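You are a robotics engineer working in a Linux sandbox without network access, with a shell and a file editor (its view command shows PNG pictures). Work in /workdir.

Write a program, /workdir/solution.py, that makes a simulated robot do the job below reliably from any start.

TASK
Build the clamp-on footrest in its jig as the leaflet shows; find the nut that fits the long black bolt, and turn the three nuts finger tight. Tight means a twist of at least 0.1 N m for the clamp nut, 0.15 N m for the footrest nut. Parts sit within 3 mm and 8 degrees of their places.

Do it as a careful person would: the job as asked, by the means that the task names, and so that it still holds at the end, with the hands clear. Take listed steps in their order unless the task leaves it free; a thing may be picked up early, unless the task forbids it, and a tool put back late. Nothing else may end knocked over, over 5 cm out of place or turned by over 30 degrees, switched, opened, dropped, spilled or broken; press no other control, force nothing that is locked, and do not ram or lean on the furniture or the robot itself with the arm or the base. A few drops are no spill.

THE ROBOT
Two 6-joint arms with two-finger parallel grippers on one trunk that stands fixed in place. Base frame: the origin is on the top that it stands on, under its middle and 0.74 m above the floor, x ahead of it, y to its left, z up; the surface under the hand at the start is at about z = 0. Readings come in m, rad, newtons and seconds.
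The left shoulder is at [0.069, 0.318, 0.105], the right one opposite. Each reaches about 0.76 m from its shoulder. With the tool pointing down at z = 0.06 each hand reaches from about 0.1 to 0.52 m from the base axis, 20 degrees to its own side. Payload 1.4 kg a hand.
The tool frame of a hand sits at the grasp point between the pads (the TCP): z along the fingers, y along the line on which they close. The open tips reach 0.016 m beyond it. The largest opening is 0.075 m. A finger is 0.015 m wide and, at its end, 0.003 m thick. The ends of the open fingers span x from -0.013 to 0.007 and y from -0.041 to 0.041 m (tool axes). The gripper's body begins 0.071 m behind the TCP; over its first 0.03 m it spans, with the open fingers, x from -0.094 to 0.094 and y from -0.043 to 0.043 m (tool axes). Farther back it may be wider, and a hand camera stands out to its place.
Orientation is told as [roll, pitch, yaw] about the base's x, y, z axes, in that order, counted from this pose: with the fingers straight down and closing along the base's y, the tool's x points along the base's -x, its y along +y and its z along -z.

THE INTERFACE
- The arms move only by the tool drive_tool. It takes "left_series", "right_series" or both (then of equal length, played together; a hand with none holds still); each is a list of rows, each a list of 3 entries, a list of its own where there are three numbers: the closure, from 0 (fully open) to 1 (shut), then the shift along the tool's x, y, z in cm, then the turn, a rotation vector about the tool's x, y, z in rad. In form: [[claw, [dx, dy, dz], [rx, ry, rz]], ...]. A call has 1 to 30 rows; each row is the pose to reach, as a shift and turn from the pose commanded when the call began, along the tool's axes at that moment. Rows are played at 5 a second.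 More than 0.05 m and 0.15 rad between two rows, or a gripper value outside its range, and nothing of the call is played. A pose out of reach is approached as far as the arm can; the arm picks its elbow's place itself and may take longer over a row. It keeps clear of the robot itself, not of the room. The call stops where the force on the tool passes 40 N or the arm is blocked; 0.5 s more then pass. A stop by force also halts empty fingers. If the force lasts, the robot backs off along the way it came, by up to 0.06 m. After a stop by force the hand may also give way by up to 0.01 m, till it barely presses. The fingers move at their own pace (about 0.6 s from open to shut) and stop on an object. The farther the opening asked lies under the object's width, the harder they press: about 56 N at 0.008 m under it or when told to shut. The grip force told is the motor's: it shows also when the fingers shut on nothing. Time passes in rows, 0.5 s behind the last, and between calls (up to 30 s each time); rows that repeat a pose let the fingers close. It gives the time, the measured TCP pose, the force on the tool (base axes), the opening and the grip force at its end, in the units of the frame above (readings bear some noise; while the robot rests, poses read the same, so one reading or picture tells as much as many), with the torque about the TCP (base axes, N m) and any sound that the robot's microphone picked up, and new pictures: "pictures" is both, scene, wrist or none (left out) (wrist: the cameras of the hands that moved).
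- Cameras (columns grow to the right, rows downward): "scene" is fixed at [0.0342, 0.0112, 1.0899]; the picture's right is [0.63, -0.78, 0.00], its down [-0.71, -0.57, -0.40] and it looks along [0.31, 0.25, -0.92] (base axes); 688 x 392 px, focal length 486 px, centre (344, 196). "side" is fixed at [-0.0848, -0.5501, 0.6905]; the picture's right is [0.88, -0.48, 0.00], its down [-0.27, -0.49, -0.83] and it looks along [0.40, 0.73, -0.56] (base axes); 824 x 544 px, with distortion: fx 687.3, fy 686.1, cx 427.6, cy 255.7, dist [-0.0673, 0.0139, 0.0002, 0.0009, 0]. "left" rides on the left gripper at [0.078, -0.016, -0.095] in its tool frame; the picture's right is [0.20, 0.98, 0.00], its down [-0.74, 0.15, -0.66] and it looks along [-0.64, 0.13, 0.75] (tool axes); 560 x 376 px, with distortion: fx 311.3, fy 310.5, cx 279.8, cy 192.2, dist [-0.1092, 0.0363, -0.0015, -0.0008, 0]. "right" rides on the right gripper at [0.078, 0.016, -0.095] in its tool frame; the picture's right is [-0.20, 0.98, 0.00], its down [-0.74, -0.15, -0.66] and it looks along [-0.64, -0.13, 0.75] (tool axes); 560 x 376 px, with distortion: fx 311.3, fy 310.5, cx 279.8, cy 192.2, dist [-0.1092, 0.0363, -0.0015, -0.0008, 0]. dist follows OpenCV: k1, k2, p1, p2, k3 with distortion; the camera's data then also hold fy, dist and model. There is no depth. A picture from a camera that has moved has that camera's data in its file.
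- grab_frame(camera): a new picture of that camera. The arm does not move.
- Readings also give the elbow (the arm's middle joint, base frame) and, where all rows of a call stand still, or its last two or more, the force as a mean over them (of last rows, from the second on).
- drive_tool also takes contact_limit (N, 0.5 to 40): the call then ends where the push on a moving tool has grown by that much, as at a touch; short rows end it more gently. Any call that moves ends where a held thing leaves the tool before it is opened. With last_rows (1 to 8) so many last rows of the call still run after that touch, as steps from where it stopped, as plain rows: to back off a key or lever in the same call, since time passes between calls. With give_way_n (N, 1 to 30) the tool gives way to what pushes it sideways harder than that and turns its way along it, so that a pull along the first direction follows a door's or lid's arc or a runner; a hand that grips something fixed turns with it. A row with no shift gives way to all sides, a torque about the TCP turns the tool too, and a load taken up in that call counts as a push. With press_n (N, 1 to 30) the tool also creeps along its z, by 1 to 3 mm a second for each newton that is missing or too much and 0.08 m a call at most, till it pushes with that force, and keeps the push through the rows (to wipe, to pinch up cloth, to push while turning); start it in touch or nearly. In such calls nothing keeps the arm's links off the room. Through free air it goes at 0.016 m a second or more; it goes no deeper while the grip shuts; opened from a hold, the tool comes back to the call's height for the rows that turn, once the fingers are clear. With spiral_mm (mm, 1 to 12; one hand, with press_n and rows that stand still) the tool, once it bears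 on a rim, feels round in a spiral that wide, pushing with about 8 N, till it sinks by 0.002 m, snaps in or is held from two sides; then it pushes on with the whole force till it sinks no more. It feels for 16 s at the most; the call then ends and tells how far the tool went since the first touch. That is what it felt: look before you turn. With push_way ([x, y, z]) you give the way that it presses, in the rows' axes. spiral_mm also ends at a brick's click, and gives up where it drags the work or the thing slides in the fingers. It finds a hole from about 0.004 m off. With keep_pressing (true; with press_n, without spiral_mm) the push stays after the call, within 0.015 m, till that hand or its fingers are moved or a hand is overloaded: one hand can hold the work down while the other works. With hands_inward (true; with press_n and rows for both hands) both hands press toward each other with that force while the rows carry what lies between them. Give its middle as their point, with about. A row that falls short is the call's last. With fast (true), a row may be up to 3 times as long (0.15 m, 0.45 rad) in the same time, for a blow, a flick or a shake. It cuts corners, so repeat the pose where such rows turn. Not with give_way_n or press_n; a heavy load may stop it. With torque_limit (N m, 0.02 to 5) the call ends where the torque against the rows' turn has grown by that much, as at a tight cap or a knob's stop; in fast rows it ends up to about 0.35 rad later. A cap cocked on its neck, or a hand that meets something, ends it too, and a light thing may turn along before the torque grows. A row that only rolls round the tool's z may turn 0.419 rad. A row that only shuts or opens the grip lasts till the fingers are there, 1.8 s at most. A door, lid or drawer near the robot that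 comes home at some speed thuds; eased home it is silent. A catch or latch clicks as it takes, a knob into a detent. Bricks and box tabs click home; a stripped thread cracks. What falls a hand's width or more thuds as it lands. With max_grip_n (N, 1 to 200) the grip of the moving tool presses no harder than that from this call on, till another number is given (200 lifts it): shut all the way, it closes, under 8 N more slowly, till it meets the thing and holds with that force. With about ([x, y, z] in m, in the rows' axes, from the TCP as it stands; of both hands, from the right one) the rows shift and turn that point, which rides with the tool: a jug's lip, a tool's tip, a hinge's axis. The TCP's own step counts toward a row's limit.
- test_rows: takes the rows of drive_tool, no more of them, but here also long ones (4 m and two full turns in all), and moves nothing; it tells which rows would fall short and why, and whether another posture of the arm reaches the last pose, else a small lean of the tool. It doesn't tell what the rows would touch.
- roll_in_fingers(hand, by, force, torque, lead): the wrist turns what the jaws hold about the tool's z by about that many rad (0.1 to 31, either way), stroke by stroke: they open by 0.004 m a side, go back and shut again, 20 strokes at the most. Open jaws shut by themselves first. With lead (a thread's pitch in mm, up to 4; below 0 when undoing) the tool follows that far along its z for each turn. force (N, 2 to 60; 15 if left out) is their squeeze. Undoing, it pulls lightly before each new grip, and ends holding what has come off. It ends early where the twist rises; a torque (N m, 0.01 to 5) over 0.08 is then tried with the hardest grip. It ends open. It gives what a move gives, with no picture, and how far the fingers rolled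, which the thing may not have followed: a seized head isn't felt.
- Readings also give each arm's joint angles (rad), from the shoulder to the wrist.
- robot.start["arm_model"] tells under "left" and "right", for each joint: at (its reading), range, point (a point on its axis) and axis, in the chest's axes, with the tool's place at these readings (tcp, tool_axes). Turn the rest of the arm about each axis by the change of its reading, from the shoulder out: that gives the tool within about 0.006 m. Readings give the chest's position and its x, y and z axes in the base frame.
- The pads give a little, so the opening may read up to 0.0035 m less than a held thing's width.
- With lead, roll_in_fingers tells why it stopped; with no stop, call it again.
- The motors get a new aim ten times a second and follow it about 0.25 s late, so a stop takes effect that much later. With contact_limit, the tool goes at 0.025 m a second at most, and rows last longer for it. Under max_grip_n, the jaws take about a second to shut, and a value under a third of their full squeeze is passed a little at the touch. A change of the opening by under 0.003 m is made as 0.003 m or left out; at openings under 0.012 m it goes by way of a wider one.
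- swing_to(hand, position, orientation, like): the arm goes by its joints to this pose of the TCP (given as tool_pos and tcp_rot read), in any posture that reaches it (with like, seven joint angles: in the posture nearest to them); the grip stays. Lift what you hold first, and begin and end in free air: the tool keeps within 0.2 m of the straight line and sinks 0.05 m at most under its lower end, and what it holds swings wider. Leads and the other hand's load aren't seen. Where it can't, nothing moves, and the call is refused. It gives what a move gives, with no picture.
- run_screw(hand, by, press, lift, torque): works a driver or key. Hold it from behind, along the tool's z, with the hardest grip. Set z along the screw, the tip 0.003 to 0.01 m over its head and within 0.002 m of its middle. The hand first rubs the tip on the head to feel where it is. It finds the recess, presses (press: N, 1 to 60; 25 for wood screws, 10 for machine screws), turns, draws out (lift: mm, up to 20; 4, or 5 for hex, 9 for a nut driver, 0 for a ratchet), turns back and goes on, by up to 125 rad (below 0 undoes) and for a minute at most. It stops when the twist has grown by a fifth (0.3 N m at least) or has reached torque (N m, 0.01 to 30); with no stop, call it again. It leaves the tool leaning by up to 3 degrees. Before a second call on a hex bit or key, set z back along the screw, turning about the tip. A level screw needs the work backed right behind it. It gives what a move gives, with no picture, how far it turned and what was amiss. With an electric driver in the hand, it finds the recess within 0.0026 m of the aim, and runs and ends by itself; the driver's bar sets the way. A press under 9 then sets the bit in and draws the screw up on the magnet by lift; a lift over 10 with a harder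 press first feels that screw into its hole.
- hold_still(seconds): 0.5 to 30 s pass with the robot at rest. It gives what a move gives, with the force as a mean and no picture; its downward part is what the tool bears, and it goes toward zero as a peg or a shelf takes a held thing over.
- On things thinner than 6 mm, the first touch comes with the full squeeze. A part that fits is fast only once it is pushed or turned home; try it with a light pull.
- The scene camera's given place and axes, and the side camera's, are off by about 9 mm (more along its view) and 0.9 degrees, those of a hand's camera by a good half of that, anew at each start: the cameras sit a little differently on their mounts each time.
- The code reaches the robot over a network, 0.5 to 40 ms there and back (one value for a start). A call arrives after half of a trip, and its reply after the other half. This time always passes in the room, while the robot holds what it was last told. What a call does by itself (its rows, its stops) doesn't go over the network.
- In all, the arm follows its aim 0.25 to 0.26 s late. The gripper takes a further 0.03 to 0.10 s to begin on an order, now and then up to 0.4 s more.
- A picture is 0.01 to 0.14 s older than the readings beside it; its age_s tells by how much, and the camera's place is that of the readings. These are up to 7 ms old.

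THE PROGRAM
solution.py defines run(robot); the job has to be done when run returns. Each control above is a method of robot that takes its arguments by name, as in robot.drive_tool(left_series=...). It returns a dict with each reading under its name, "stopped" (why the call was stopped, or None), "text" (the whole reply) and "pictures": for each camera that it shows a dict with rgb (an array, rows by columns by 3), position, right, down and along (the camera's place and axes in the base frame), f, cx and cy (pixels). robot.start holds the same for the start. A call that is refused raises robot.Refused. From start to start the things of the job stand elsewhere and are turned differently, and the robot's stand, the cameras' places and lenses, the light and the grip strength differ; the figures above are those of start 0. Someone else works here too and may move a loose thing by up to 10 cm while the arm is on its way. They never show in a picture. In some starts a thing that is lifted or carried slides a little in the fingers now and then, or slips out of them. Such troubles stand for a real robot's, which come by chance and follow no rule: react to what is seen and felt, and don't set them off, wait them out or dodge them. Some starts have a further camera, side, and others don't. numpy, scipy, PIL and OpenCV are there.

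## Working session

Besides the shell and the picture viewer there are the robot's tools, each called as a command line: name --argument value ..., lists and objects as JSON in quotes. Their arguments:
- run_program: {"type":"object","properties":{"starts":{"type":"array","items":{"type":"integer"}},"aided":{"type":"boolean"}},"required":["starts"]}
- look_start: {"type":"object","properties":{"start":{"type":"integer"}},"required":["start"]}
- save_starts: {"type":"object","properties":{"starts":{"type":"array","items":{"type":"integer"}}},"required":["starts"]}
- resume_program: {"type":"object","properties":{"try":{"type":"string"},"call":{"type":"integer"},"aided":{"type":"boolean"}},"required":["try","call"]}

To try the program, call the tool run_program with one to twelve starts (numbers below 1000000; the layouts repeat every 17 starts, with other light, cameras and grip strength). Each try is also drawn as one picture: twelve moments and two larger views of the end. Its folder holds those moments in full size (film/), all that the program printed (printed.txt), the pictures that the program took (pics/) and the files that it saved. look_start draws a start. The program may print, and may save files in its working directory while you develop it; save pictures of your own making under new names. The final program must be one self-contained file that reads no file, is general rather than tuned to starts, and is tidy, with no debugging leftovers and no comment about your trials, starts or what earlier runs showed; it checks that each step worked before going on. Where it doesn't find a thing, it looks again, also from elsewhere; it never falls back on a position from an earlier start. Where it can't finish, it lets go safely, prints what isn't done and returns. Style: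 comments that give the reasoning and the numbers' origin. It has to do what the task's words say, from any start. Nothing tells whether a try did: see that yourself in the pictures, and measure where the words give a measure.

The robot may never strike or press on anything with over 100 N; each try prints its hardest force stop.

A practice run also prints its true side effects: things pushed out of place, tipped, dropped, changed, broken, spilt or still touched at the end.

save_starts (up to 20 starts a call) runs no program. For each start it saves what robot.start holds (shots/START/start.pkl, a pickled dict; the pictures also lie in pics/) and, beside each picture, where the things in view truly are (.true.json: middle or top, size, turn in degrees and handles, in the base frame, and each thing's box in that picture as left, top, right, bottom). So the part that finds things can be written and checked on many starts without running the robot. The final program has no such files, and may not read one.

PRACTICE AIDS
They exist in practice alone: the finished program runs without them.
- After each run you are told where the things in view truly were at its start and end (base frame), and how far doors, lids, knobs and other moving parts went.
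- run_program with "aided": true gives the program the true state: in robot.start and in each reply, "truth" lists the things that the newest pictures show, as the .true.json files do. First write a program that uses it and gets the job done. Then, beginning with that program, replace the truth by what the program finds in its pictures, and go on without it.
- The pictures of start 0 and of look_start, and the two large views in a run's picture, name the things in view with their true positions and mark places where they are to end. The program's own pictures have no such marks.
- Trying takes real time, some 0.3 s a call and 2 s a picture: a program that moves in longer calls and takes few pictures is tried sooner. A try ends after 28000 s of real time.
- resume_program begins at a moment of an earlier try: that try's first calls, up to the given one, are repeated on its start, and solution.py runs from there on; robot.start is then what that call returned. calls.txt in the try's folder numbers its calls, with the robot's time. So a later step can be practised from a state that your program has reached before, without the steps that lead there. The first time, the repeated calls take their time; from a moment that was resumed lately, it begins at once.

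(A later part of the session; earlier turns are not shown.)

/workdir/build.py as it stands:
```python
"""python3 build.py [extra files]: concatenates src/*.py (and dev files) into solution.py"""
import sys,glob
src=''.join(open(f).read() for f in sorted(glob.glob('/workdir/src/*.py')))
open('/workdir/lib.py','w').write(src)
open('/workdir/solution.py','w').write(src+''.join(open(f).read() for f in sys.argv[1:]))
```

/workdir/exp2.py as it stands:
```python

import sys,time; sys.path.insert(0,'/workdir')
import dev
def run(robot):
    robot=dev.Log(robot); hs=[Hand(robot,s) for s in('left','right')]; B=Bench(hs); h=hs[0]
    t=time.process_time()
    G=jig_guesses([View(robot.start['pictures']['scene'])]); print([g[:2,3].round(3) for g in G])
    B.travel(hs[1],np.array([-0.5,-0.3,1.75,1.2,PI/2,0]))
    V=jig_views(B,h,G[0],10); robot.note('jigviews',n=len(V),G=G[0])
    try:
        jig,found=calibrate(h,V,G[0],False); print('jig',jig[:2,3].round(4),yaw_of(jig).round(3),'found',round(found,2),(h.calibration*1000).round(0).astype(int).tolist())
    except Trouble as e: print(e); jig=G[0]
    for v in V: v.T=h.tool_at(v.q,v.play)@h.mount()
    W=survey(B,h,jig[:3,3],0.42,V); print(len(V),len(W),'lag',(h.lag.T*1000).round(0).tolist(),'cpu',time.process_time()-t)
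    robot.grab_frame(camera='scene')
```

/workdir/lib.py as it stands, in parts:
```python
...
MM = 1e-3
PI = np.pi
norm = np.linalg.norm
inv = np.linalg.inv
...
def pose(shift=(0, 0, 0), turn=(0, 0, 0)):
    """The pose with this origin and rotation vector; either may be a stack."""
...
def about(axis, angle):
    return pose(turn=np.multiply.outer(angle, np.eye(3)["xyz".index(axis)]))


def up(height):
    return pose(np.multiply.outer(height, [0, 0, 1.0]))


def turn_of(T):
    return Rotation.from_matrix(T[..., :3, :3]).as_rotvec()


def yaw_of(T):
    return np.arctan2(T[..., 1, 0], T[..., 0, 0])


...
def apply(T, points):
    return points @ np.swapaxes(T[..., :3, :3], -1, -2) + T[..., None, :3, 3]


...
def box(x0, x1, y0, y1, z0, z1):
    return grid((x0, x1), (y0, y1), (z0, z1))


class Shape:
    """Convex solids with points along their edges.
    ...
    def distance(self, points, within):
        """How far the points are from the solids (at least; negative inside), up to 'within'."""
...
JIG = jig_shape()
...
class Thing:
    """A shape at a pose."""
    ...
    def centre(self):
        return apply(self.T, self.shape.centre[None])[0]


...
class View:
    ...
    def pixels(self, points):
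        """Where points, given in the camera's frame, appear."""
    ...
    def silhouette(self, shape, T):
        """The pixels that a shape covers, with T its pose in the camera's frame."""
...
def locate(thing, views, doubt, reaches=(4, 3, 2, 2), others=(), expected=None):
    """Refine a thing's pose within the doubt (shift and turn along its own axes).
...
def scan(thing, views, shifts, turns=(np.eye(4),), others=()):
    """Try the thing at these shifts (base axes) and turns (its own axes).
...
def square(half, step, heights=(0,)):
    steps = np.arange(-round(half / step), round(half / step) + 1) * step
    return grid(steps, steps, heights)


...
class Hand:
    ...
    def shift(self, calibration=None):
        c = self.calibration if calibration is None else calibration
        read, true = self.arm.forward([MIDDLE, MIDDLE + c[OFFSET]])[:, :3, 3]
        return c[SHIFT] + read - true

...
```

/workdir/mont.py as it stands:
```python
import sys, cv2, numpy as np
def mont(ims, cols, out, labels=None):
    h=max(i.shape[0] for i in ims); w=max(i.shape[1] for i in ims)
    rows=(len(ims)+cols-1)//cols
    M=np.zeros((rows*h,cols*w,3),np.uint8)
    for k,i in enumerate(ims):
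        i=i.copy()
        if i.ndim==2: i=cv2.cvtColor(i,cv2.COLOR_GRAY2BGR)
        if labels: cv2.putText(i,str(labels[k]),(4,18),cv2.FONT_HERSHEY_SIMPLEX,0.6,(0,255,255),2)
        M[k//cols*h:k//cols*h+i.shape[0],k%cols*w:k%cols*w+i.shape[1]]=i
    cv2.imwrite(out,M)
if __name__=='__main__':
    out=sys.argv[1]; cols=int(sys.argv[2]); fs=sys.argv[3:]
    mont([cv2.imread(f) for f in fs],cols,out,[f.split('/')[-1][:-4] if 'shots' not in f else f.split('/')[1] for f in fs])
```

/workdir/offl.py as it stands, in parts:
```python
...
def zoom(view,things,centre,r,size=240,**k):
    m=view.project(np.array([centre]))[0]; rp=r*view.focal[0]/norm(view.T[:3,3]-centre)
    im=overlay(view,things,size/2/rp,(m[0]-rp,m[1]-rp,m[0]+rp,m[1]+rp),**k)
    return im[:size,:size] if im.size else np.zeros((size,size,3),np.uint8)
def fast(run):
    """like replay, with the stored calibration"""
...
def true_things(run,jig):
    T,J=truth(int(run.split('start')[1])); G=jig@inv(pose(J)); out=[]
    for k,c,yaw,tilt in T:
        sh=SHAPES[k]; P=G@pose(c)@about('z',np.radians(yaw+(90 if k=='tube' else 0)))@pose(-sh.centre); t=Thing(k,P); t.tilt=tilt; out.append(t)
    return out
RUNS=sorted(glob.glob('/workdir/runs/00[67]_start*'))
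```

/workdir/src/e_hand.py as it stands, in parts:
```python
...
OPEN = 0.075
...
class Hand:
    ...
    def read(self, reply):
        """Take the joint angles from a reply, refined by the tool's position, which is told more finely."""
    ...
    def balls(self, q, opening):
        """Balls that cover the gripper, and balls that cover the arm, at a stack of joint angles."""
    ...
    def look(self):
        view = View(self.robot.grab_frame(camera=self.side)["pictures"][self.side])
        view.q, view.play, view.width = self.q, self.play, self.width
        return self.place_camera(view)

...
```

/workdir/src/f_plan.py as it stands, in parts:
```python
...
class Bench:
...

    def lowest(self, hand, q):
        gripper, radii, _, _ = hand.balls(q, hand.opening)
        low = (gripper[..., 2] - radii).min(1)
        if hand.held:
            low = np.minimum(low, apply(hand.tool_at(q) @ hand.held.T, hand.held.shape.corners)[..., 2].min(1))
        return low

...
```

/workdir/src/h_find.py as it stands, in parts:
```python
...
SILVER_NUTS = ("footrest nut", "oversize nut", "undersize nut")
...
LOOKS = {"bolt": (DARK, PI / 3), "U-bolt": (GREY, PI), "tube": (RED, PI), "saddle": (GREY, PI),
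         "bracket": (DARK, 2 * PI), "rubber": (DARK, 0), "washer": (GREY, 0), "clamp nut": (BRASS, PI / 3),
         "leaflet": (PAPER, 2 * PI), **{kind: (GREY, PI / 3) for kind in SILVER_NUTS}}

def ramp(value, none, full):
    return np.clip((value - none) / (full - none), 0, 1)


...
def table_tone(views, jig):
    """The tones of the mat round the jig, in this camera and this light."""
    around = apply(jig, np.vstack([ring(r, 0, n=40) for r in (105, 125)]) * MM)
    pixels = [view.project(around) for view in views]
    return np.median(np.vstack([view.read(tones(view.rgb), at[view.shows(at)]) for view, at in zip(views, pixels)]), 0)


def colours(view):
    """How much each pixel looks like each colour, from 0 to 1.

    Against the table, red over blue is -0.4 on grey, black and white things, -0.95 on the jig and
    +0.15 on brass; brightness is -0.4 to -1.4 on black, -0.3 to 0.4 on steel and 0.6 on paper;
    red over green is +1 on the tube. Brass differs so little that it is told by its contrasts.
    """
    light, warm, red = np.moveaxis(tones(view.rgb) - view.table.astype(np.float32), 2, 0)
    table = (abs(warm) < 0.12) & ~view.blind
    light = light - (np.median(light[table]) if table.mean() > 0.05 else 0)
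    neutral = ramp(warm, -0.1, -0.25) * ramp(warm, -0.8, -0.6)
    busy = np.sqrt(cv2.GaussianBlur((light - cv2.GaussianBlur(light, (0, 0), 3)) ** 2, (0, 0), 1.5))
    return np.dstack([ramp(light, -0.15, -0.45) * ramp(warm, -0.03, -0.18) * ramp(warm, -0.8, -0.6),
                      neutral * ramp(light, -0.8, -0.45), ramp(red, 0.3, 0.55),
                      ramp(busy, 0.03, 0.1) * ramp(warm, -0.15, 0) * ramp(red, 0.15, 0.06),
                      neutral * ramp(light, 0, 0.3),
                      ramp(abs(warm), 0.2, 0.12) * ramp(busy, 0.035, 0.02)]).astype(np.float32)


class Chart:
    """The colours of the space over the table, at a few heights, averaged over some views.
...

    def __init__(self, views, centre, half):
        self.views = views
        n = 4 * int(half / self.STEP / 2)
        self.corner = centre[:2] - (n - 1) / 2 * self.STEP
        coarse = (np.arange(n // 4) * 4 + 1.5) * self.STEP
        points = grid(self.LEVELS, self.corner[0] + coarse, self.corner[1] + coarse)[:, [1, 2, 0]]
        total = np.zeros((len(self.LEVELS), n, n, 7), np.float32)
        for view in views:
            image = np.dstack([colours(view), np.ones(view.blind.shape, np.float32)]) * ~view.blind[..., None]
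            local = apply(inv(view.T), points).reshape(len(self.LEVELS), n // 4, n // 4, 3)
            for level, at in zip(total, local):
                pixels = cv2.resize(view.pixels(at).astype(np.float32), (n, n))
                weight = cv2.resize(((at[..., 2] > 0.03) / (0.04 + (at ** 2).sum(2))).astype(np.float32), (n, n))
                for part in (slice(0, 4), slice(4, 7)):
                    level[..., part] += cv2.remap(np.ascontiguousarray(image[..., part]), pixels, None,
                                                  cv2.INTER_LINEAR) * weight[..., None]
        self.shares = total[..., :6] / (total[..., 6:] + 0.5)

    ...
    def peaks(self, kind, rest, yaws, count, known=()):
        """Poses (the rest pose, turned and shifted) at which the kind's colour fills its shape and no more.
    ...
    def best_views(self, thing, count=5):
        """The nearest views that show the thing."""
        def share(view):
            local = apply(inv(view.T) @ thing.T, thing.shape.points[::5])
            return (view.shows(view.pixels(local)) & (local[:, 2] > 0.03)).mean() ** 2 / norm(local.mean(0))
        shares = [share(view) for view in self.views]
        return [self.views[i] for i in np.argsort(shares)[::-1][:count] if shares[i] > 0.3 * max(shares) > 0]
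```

View /workdir/v/a.png

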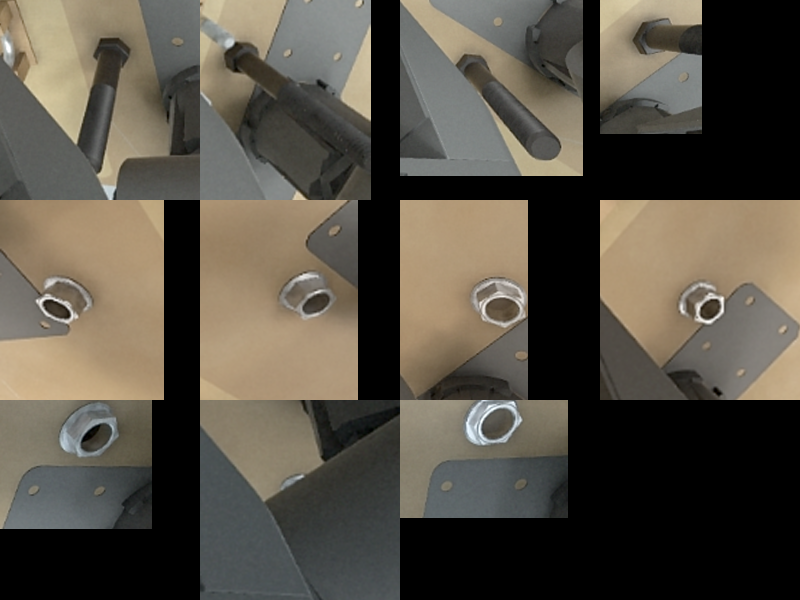

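```bash
cd /workdir && python3 - <<'E'
import re
p='src/h_find.py'; s=open(p).read()
s=s.replace('''    def __init__(self, views, centre, half):
        self.views = views
''','''    def __init__(self, bench, views, centre, half):
        self.views = views
''')
s=s.replace('''            image = np.dstack([colours(view), np.ones(view.blind.shape, np.float32)]) * ~view.blind[..., None]
''','''            robot = bench.robot_in(view)
            image = np.dstack([colours(view) * ~robot[..., None], np.where(robot, 0.15, 1)])
            image = (image * ~view.blind[..., None]).astype(np.float32)
''')
s=s.replace('''ramp(light, -0.15, -0.45) * ramp(warm, -0.03, -0.18) * ramp(warm, -0.8, -0.6),
                      neutral''','''black * ramp(warm, -0.8, -0.6), neutral''')
s=s.replace('''    busy = np.sqrt''','''    black = np.maximum(ramp(light, -0.15, -0.45) * ramp(warm, -0.03, -0.18), ramp(light, -0.6, -0.9))
    busy = np.sqrt''')
s+='''

def refine(thing, views, span, others=()):
    """Fit a thing that rests within a span of its pose. Returns its score."""
    period = LOOKS[thing.kind][1]
    yaws = np.arange(0, PI / 3, PI / 12) if 0 < period < 2 else np.arange(-0.1, 0.11, 0.05) if period else [0]
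    if thing.kind == "bracket":
        yaws = np.r_[yaws, yaws + PI]
    level = pose(turn=turn_of(thing.T))
    propped = thing.kind in PROPPED
    thing.T, score = scan(thing, views, square(span, 1 * MM, np.array(PROPPED.get(thing.kind, [0])) * MM),
                          inv(level) @ about("z", yaws) @ level, others)
    if score > 0.12:
        thing.T, _ = (locate(thing, views, [0.003] * 3 + [0.3, 0.3, 0.05], (5, 4, 3, 3, 2, 2), others) if propped else
                      locate(thing, views, [0.002, 0.002, 0.001, 0, 0, 0.1], (2, 2), others))
    return scan(thing, views, np.zeros((1, 3)), others=others)[1]


def find(chart, kinds, known):
    """The likeliest thing of each of these kinds, as far as there is one. Each place goes to what fits it best."""
    candidates = []
    for kind in set(kinds):
        yaws = [0] if LOOKS[kind][1] < 2 else np.arange(0, PI, PI / 16)
        for thing, colour in chart.peaks(kind, up(REST.get(kind, 0)), yaws, 10, known):
            thing.score = refine(thing, chart.best_views(thing, 4), 6 * MM) + colour
            candidates.append(thing)
    found, wanted = [], list(kinds)
    for thing in sorted(candidates, key=lambda thing: -thing.score):
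        if thing.kind in wanted and not any(overlap(thing, other) for other in found):
            wanted.remove(thing.kind)
            found.append(thing)
    return found, candidates


def overlap(a, b):
    return any(p.shape.distance(apply(inv(p.T) @ q.T, q.shape.points[::7]), 0.01).min() < -1 * MM
               for p, q in ((a, b), (b, a))) or norm((a.centre - b.centre)[:2]) < 0.008
'''
s=s.replace('''

def ramp(''','''REST = {"tube": 0.014, "U-bolt": 0.003, "bracket": 0.006}       # the heights of origins that are off the table
PROPPED = {"bracket": (-6, -3, 0, 4), "washer": (0, 5, 10)}     # these may lie aslant on a block: heights to try


def ramp(''',1)
open(p,'w').write(s)
p='src/f_plan.py'; s=open(p).read()
s=s.replace('''    def lowest(self''','''    def robot_in(self, view):
        """The pixels of a hand's picture that show the arms, their plates or the pole."""
        camera = inv(view.T)
        mask = np.any([view.silhouette(thing.shape, camera @ thing.T) for thing in self.fixed], 0).astype(np.uint8)
        for hand in self.hands:
            _, _, arm, thick = hand.balls((view.q if view.side == hand.side else hand.q)[None], OPEN)
            for ball in apply(camera, np.vstack([hand.column, arm[0, :12]])):
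                if ball[2] > 0.05 and abs(ball[:2]).max() < 1.4 * ball[2]:
                    cv2.circle(mask, np.round(view.pixels(ball)).astype(int), int(view.focal[0] * thick / ball[2]), 1, -1)
        return mask > 0

    def lowest(self''')
open(p,'w').write(s)
p='src/e_hand.py'; s=open(p).read()
s=s.replace("view.q, view.play, view.width = self.q, self.play, self.width","view.side, view.q, view.play, view.width = self.side, self.q, self.play, self.width")
open(p,'w').write(s)
E
cat > t.py <<'E'
from offl import *
KINDS=['bolt','U-bolt','tube','saddle','bracket','rubber','washer','clamp nut','clamp nut',*SILVER_NUTS]
for run in RUNS[int(sys.argv[1])::2]:
    B,h,V,jig=fast(run); TT=true_things(run,jig); tab=table_tone(V[:10],jig)
    for v in V: v.table=tab
    t0=time.time(); C=Chart(B,V,jig[:3,3],0.45); o=[]
    known=B.fixed+[Thing('jig',jig,JIG)]
    known+=[t for t,s in C.peaks('leaflet',np.eye(4),np.arange(-.24,.25,.03),6) if t.T[0,3]>0.33 and s>0.3]
    F,cand=find(C,KINDS,known)
    for t in F:
        d=min(norm((t.centre-u.centre)[:2]) for u in TT if u.kind==t.kind)
        nxt=max([c.score for c in cand if c.kind==t.kind and not any(overlap(c,f) for f in F)]+[0])
        o.append('%s%s %.2f|%.2f'%('' if d<.008 else '**',t.kind[:4],t.score,nxt))
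    print(run[-2:],'%.0fs'%(time.time()-t0),len(F),' '.join(o))
E
python3 build.py exp2.py; (python3 t.py 0 & python3 t.py 1; wait)
```

```text
15 9s 12 wash 1.45|0.88 tube 1.40|0.00 brac 1.22|0.65 over 1.15|0.70 rubb 1.07|0.66 bolt 1.07|0.52 unde 0.97|0.62 sadd 0.94|0.92 U-bo 0.91|0.74 clam 0.91|0.72 foot 0.85|0.71 clam 0.84|0.72
10 10s 12 tube 1.50|0.00 wash 1.40|0.86 sadd 1.29|0.73 brac 1.22|0.93 bolt 1.19|0.61 rubb 1.05|0.50 over 1.03|0.58 clam 1.00|0.54 foot 0.94|0.58 U-bo 0.92|0.74 unde 0.87|0.61 clam 0.73|0.54
13 9s 12 brac 1.42|0.66 wash 1.41|0.80 sadd 1.35|0.76 rubb 1.34|0.76 tube 1.33|0.00 bolt 1.18|0.40 unde 1.03|0.59 over 1.03|0.58 clam 0.87|0.60 clam 0.87|0.60 foot 0.81|0.60 U-bo 0.78|0.72
t5 10s 12 brac 1.45|0.36 tube 1.44|0.00 **wash 1.21|1.14 rubb 1.17|1.00 bolt 1.17|0.53 sadd 1.10|0.89 U-bo 0.99|0.95 unde 0.98|0.49 **over 0.94|0.77 clam 0.93|0.57 clam 0.81|0.57 **foot 0.50|0.41
t9 9s 12 brac 1.46|0.46 wash 1.39|0.78 sadd 1.36|0.79 tube 1.31|0.00 rubb 1.26|0.49 unde 1.16|0.55 over 1.09|0.65 foot 1.05|0.54 bolt 1.04|0.31 clam 0.97|0.57 U-bo 0.92|0.77 clam 0.90|0.57
t0 10s 12 sadd 1.56|0.81 wash 1.34|0.80 rubb 1.33|0.83 tube 1.31|0.00 bolt 1.26|0.52 brac 1.21|0.67 over 1.10|0.58 unde 1.09|0.58 U-bo 1.02|0.62 foot 1.01|0.61 clam 1.00|0.56 clam 0.90|0.56
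t1 10s 12 wash 1.50|0.86 sadd 1.32|0.69 brac 1.29|0.52 tube 1.28|0.00 bolt 1.14|0.64 over 1.10|0.58 rubb 1.07|0.76 foot 1.05|0.59 unde 0.97|0.60 clam 0.87|0.52 clam 0.81|0.52 U-bo 0.80|0.60
12 10s 12 sadd 1.54|0.91 tube 1.39|0.00 brac 1.34|0.38 wash 1.22|0.75 rubb 1.05|0.48 over 1.04|0.68 **foot 1.03|0.67 bolt 1.02|0.54 clam 0.90|0.57 **unde 0.88|0.69 clam 0.86|0.57 U-bo 0.80|0.60
16 9s 12 sadd 1.50|0.81 tube 1.40|0.00 brac 1.26|0.67 wash 1.14|0.82 bolt 1.12|0.49 rubb 1.11|0.37 U-bo 1.00|0.75 foot 0.97|0.59 over 0.97|0.57 unde 0.92|0.64 clam 0.84|0.62 clam 0.82|0.62
t6 10s 12 sadd 1.45|0.87 wash 1.37|0.78 brac 1.34|0.46 tube 1.33|0.00 rubb 1.24|0.41 bolt 1.01|0.61 over 1.00|0.59 unde 0.99|0.64 clam 0.97|0.57 clam 0.90|0.57 foot 0.89|0.56 U-bo 0.71|0.69
```

```bash
cd /workdir && cat > t3.py <<'E'
from offl import *
KINDS=['washer',*SILVER_NUTS]; ims=[]
for run in('runs/007_start5','runs/007_start12'):
    B,h,V,jig=fast(run); TT=true_things(run,jig); tab=table_tone(V[:10],jig)
    for v in V: v.table=tab
    C=Chart(B,V,jig[:3,3],0.45); known=B.fixed+[Thing('jig',jig,JIG)]
    F,cand=find(C,KINDS,known)
    for u in TT:
        if u.kind in KINDS:
            near=[c for c in cand if norm((c.centre-u.centre)[:2])<.02]
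            print(run[-2:],u.kind,[(c.kind[:4],round(c.score,2),round(1000*norm((c.centre-u.centre)[:2]))) for c in near])
            W=C.best_views(u,2); ims.append(zoom(W[0],[max(near,key=lambda c:c.score)] if near else [],u.centre,0.03,200))
    print([(t.kind,t.centre.round(3).tolist()) for t in F])
mont(ims,4,'v/a.png')
E
python3 t3.py
```

```text
t5 washer [('over', np.float64(0.77), 4), ('wash', np.float64(1.14), 4)]
t5 footrest nut [('foot', np.float64(0.93), 1), ('over', np.float64(0.94), 3), ('wash', np.float64(0.91), 6)]
t5 oversize nut [('over', np.float64(1.05), 2), ('wash', np.float64(1.21), 3)]
t5 undersize nut [('foot', np.float64(0.96), 2), ('over', np.float64(0.91), 2), ('wash', np.float64(0.84), 3), ('unde', np.float64(0.98), 0)]
[('washer', [0.308, 0.106, 0.006]), ('undersize nut', [0.311, 0.046, 0.006]), ('oversize nut', [0.11, 0.234, 0.007]), ('footrest nut', [0.465, 0.448, 0.007])]
12 washer [('over', np.float64(0.73), 2), ('wash', np.float64(1.22), 3)]
12 footrest nut [('foot', np.float64(0.9), 5), ('over', np.float64(0.86), 3), ('wash', np.float64(0.86), 8), ('unde', np.float64(0.88), 3)]
12 oversize nut [('foot', np.float64(0.84), 2), ('over', np.float64(1.04), 2), ('wash', np.float64(1.08), 2), ('unde', np.float64(0.75), 3)]
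12 undersize nut [('foot', np.float64(1.03), 3), ('over', np.float64(0.94), 2), ('wash', np.float64(0.82), 3), ('unde', np.float64(1.03), 3)]
[('washer', [0.391, -0.057, 0.001]), ('oversize nut', [0.307, 0.002, 0.007]), ('footrest nut', [0.307, -0.057, 0.007]), ('undersize nut', [0.44, -0.053, 0.006])]
```

View /workdir/v/a.png

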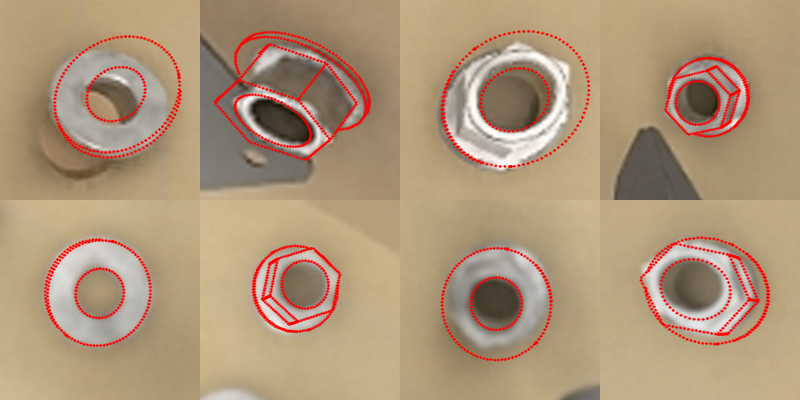

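```bash
cd /workdir && python3 - <<'E'
p='src/h_find.py'; s=open(p).read()
s=s.replace('''    return scan(thing, views, np.zeros((1, 3)), others=others)[1]
''','''    # The views disagree by a millimetre or two, which is as much as the nuts differ; so each gets its own shift.
    return np.mean([scan(thing, [view], square(2.5 * MM, 0.5 * MM), others=others)[1] for view in views] or 0)
''')
s=s.replace("6 * MM) + colour","6 * MM) + 0.5 * colour")
open(p,'w').write(s)
E
python3 build.py exp2.py; (python3 t.py 0 & python3 t.py 1; wait);  python3 t3.py | sed 's/np.float64//g'
```

```text
15 10s 12 wash 1.23|0.72 tube 1.18|0.00 brac 1.08|0.54 rubb 0.99|0.64 bolt 0.93|0.49 over 0.92|0.53 unde 0.86|0.47 U-bo 0.85|0.64 sadd 0.84|0.76 foot 0.82|0.56 clam 0.74|0.57 clam 0.66|0.57
10 9s 12 wash 1.29|0.68 tube 1.21|0.00 sadd 1.09|0.53 brac 1.03|0.81 rubb 1.03|0.34 bolt 1.01|0.47 over 0.90|0.47 clam 0.89|0.40 foot 0.84|0.46 U-bo 0.76|0.57 unde 0.74|0.46 clam 0.66|0.40
13 10s 12 rubb 1.13|0.61 sadd 1.13|0.57 wash 1.12|0.54 brac 1.11|0.56 tube 1.10|0.00 bolt 0.97|0.42 unde 0.90|0.44 over 0.87|0.43 clam 0.74|0.45 clam 0.73|0.45 foot 0.68|0.44 U-bo 0.66|0.53
t5 10s 12 brac 1.17|0.30 tube 1.16|0.00 rubb 1.02|0.92 wash 1.01|0.57 sadd 1.01|0.59 bolt 0.98|0.47 over 0.96|0.49 unde 0.85|0.38 U-bo 0.84|0.80 foot 0.83|0.38 clam 0.80|0.43 clam 0.74|0.43
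t9 9s 12 sadd 1.19|0.51 wash 1.19|0.51 rubb 1.17|0.39 brac 1.16|0.33 tube 1.07|0.00 bolt 0.93|0.25 over 0.92|0.44 unde 0.88|0.35 foot 0.84|0.37 U-bo 0.78|0.60 clam 0.77|0.40 clam 0.71|0.40
t0 10s 12 sadd 1.21|0.55 wash 1.14|0.61 rubb 1.12|0.87 tube 1.10|0.00 bolt 1.04|0.43 brac 0.95|0.55 over 0.93|0.45 unde 0.93|0.44 foot 0.90|0.47 clam 0.81|0.40 U-bo 0.80|0.47 clam 0.71|0.40
t1 10s 12 sadd 1.16|0.47 wash 1.15|0.68 tube 1.11|0.00 rubb 1.10|0.60 brac 1.07|0.39 bolt 0.99|0.53 over 0.91|0.44 foot 0.90|0.47 unde 0.87|0.47 U-bo 0.71|0.46 clam 0.70|0.41 clam 0.69|0.41
12 10s 12 sadd 1.23|0.62 tube 1.11|0.00 rubb 1.03|0.36 wash 1.02|0.53 brac 1.01|0.32 bolt 0.86|0.43 unde 0.86|0.52 over 0.84|0.50 foot 0.77|0.50 U-bo 0.76|0.45 clam 0.69|0.48 clam 0.65|0.48
16 10s 12 sadd 1.15|0.58 tube 1.14|0.00 wash 1.05|0.62 brac 1.03|0.59 rubb 0.99|0.28 bolt 0.97|0.39 U-bo 0.86|0.65 foot 0.81|0.39 over 0.80|0.39 unde 0.77|0.43 clam 0.68|0.48 clam 0.67|0.48
t6 10s 12 wash 1.24|0.51 sadd 1.17|0.66 tube 1.16|0.00 rubb 1.04|0.32 brac 1.03|0.38 bolt 0.88|0.46 over 0.87|0.42 unde 0.86|0.41 foot 0.80|0.38 clam 0.77|0.42 clam 0.74|0.42 U-bo 0.61|0.53
t5 washer [('wash', (1.01), 4), ('over', (0.64), 4)]
t5 footrest nut [('wash', (0.7), 6), ('foot', (0.83), 1), ('over', (0.76), 3)]
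t5 oversize nut [('wash', (0.94), 3), ('over', (0.96), 2)]
t5 undersize nut [('unde', (0.85), 0), ('wash', (0.67), 3), ('foot', (0.79), 2), ('over', (0.68), 2)]
[('washer', [0.386, 0.087, 0.011]), ('oversize nut', [0.309, 0.106, 0.007]), ('undersize nut', [0.311, 0.046, 0.006]), ('footrest nut', [0.112, 0.234, 0.008])]
12 washer [('wash', (1.02), 3), ('over', (0.59), 2)]
12 footrest nut [('unde', (0.71), 3), ('wash', (0.68), 8), ('foot', (0.77), 5), ('over', (0.68), 3)]
12 oversize nut [('unde', (0.68), 3), ('wash', (0.81), 2), ('foot', (0.7), 2), ('over', (0.84), 2)]
12 undersize nut [('unde', (0.86), 3), ('wash', (0.61), 3), ('foot', (0.83), 3), ('over', (0.68), 2)]
[('washer', [0.391, -0.057, 0.001]), ('undersize nut', [0.307, -0.055, 0.007]), ('oversize nut', [0.307, 0.002, 0.007]), ('footrest nut', [0.442, -0.054, 0.006])]
```

```bash
cd /workdir && cat > t3.py <<'E'
from offl import *
ims=[]
for run in('runs/006_start0','runs/007_start6','runs/007_start12','runs/007_start1','runs/007_start9'):
    B,h,V,jig=fast(run); TT=true_things(run,jig); tab=table_tone(V[:10],jig)
    C=Chart.__new__(Chart); C.views=V
    u=[t for t in TT if t.kind=='bracket'][0]
    W=C.best_views(u,3); ims+=[zoom(w,[],u.centre,0.075,230) for w in W[:2]]
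    u=[t for t in TT if t.kind=='U-bolt'][0]
    if len(ims)<6: ims2=[zoom(w,[],u.centre,0.05,230) for w in C.best_views(u,2)]
mont(ims+ims2,4,'v/a.png')
E
python3 t3.py
```

```text
(no output)
```

View /workdir/v/a.png

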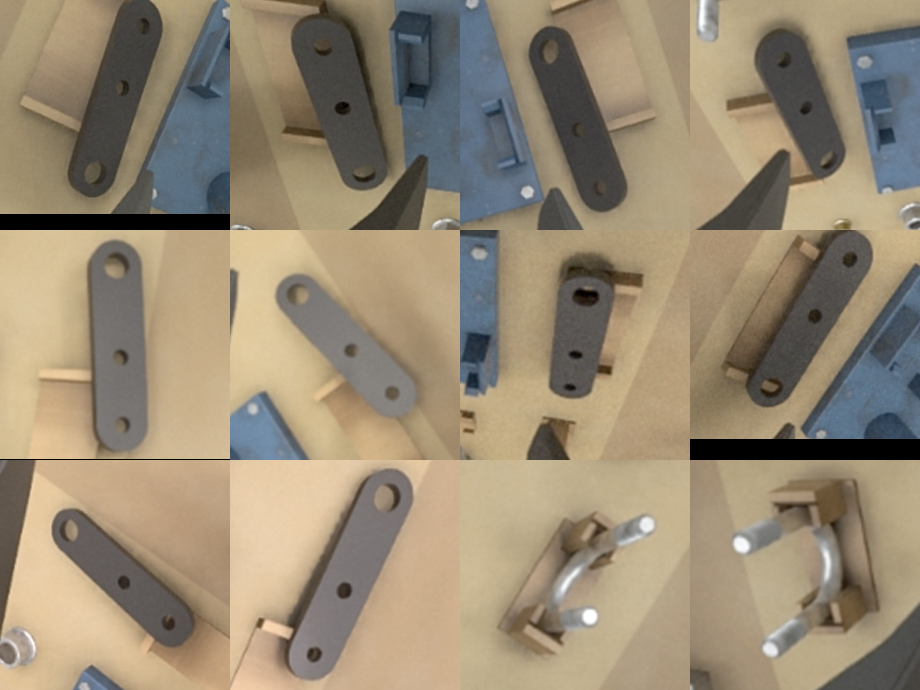

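```bash
cd /workdir && cat > t3.py <<'E'
from offl import *
from scipy.optimize import minimize
def rest(p):
    a,b,t,r0,r1,hh,rw=p
    return Shape([box(-a,a,-b,b,0,t)]+[box(s*r0,s*r1,-rw,rw,t,hh) for s in(-1,1)],step=2)
D=[]
for run in RUNS:
    B,h,V,jig=fast(run); TT=true_things(run,jig)
    C=Chart.__new__(Chart); C.views=V
    u=[t for t in TT if t.kind=='bracket'][0]; W=C.best_views(u,4); refine(u,W,4*MM)
    t=Thing('rest',jig@pose((-.12,-.005,0))@about('z',PI/2),rest((48,22,3,42,48,12,22)))
    W=C.best_views(t,5)
    t.T,s=scan(t,W,square(.02,.001),others=[u]); print(run[-2:],(inv(jig)@t.T)[:2,3]*1000,round(s,2),'bracket z %.1f'%(u.T[2,3]*1000),turn_of(about('z',-yaw_of(u.T))@u.T))
    D.append((t,W,u,jig))
def score(p):
    sh=rest(p); tot=0
    for t,W,u,jig in D[:6]:
        t.shape=sh
        tot+=np.mean([scan(t,[w],square(.003,.0005),others=[u])[1] for w in W[:3]])
    return tot/6
p=np.array([48,22,3,42,48,12,22.])
for it in range(3):
    for i in range(7):
        c=[p+np.eye(7)[i]*d for d in np.arange(-4,4.1,1)*(1 if it<2 else .5)]; c=[x for x in c if x[2]>.4 and x[3]<x[4]-1]
        sc=[score(x) for x in c]; p=c[int(np.argmax(sc))]
    print(p,max(sc))
    for t,W,u,jig in D: t.shape=rest(p); t.T,s=scan(t,W,square(.008,.001),others=[u])
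print([((inv(jig)@t.T)[:2,3]*1000).round().tolist() for t,W,u,jig in D])
mont([zoom(W[0],[t],t.centre,.075,230) for t,W,u,jig in D[:8]],4,'v/a.png')
E
python3 t3.py
```

```text
t0 [-120.06    1.  ] 0.45 bracket z 6.4 [-0.23  0.04  0.  ]
15 [-122.04   -1.02] 0.38 bracket z 8.7 [-0.   -0.01 -0.  ]
t1 [-121.   -6.] 0.38 bracket z 8.0 [ 0.17 -0.    0.  ]
10 [-121.   -6.] 0.36 bracket z 7.0 [ 0.04 -0.04  0.  ]
12 [-122.97   -6.09] 0.32 bracket z 5.4 [ 0.38 -0.02  0.  ]
13 [-121.     -4.99] 0.38 bracket z 9.7 [-0.01  0.    0.  ]
16 [-124.93    1.06] 0.25 bracket z 8.8 [ 0.01 -0.02  0.  ]
t5 [-121.03   -0.01] 0.35 bracket z 7.2 [ 0.01  0.09 -0.  ]
t6 [-120.   -4.] 0.36 bracket z 4.6 [-0.38 -0.   -0.  ]
t9 [-124.   -5.] 0.33 bracket z 1.6 [ 0.04  0.03 -0.  ]
[46. 22.  1. 42. 46. 10. 22.] 0.5013287895738492
[42. 22.  1. 39. 45. 10. 22.] 0.5515809833885852
[44.  22.5  1.  39.  45.  10.  22. ] 0.5729617475029187
[[-120.0, -2.0], [-120.0, -4.0], [-120.0, -3.0], [-120.0, -3.0], [-124.0, -3.0], [-120.0, -3.0], [-124.0, -2.0], [-121.0, -2.0], [-119.0, -2.0], [-124.0, -2.0]]
```

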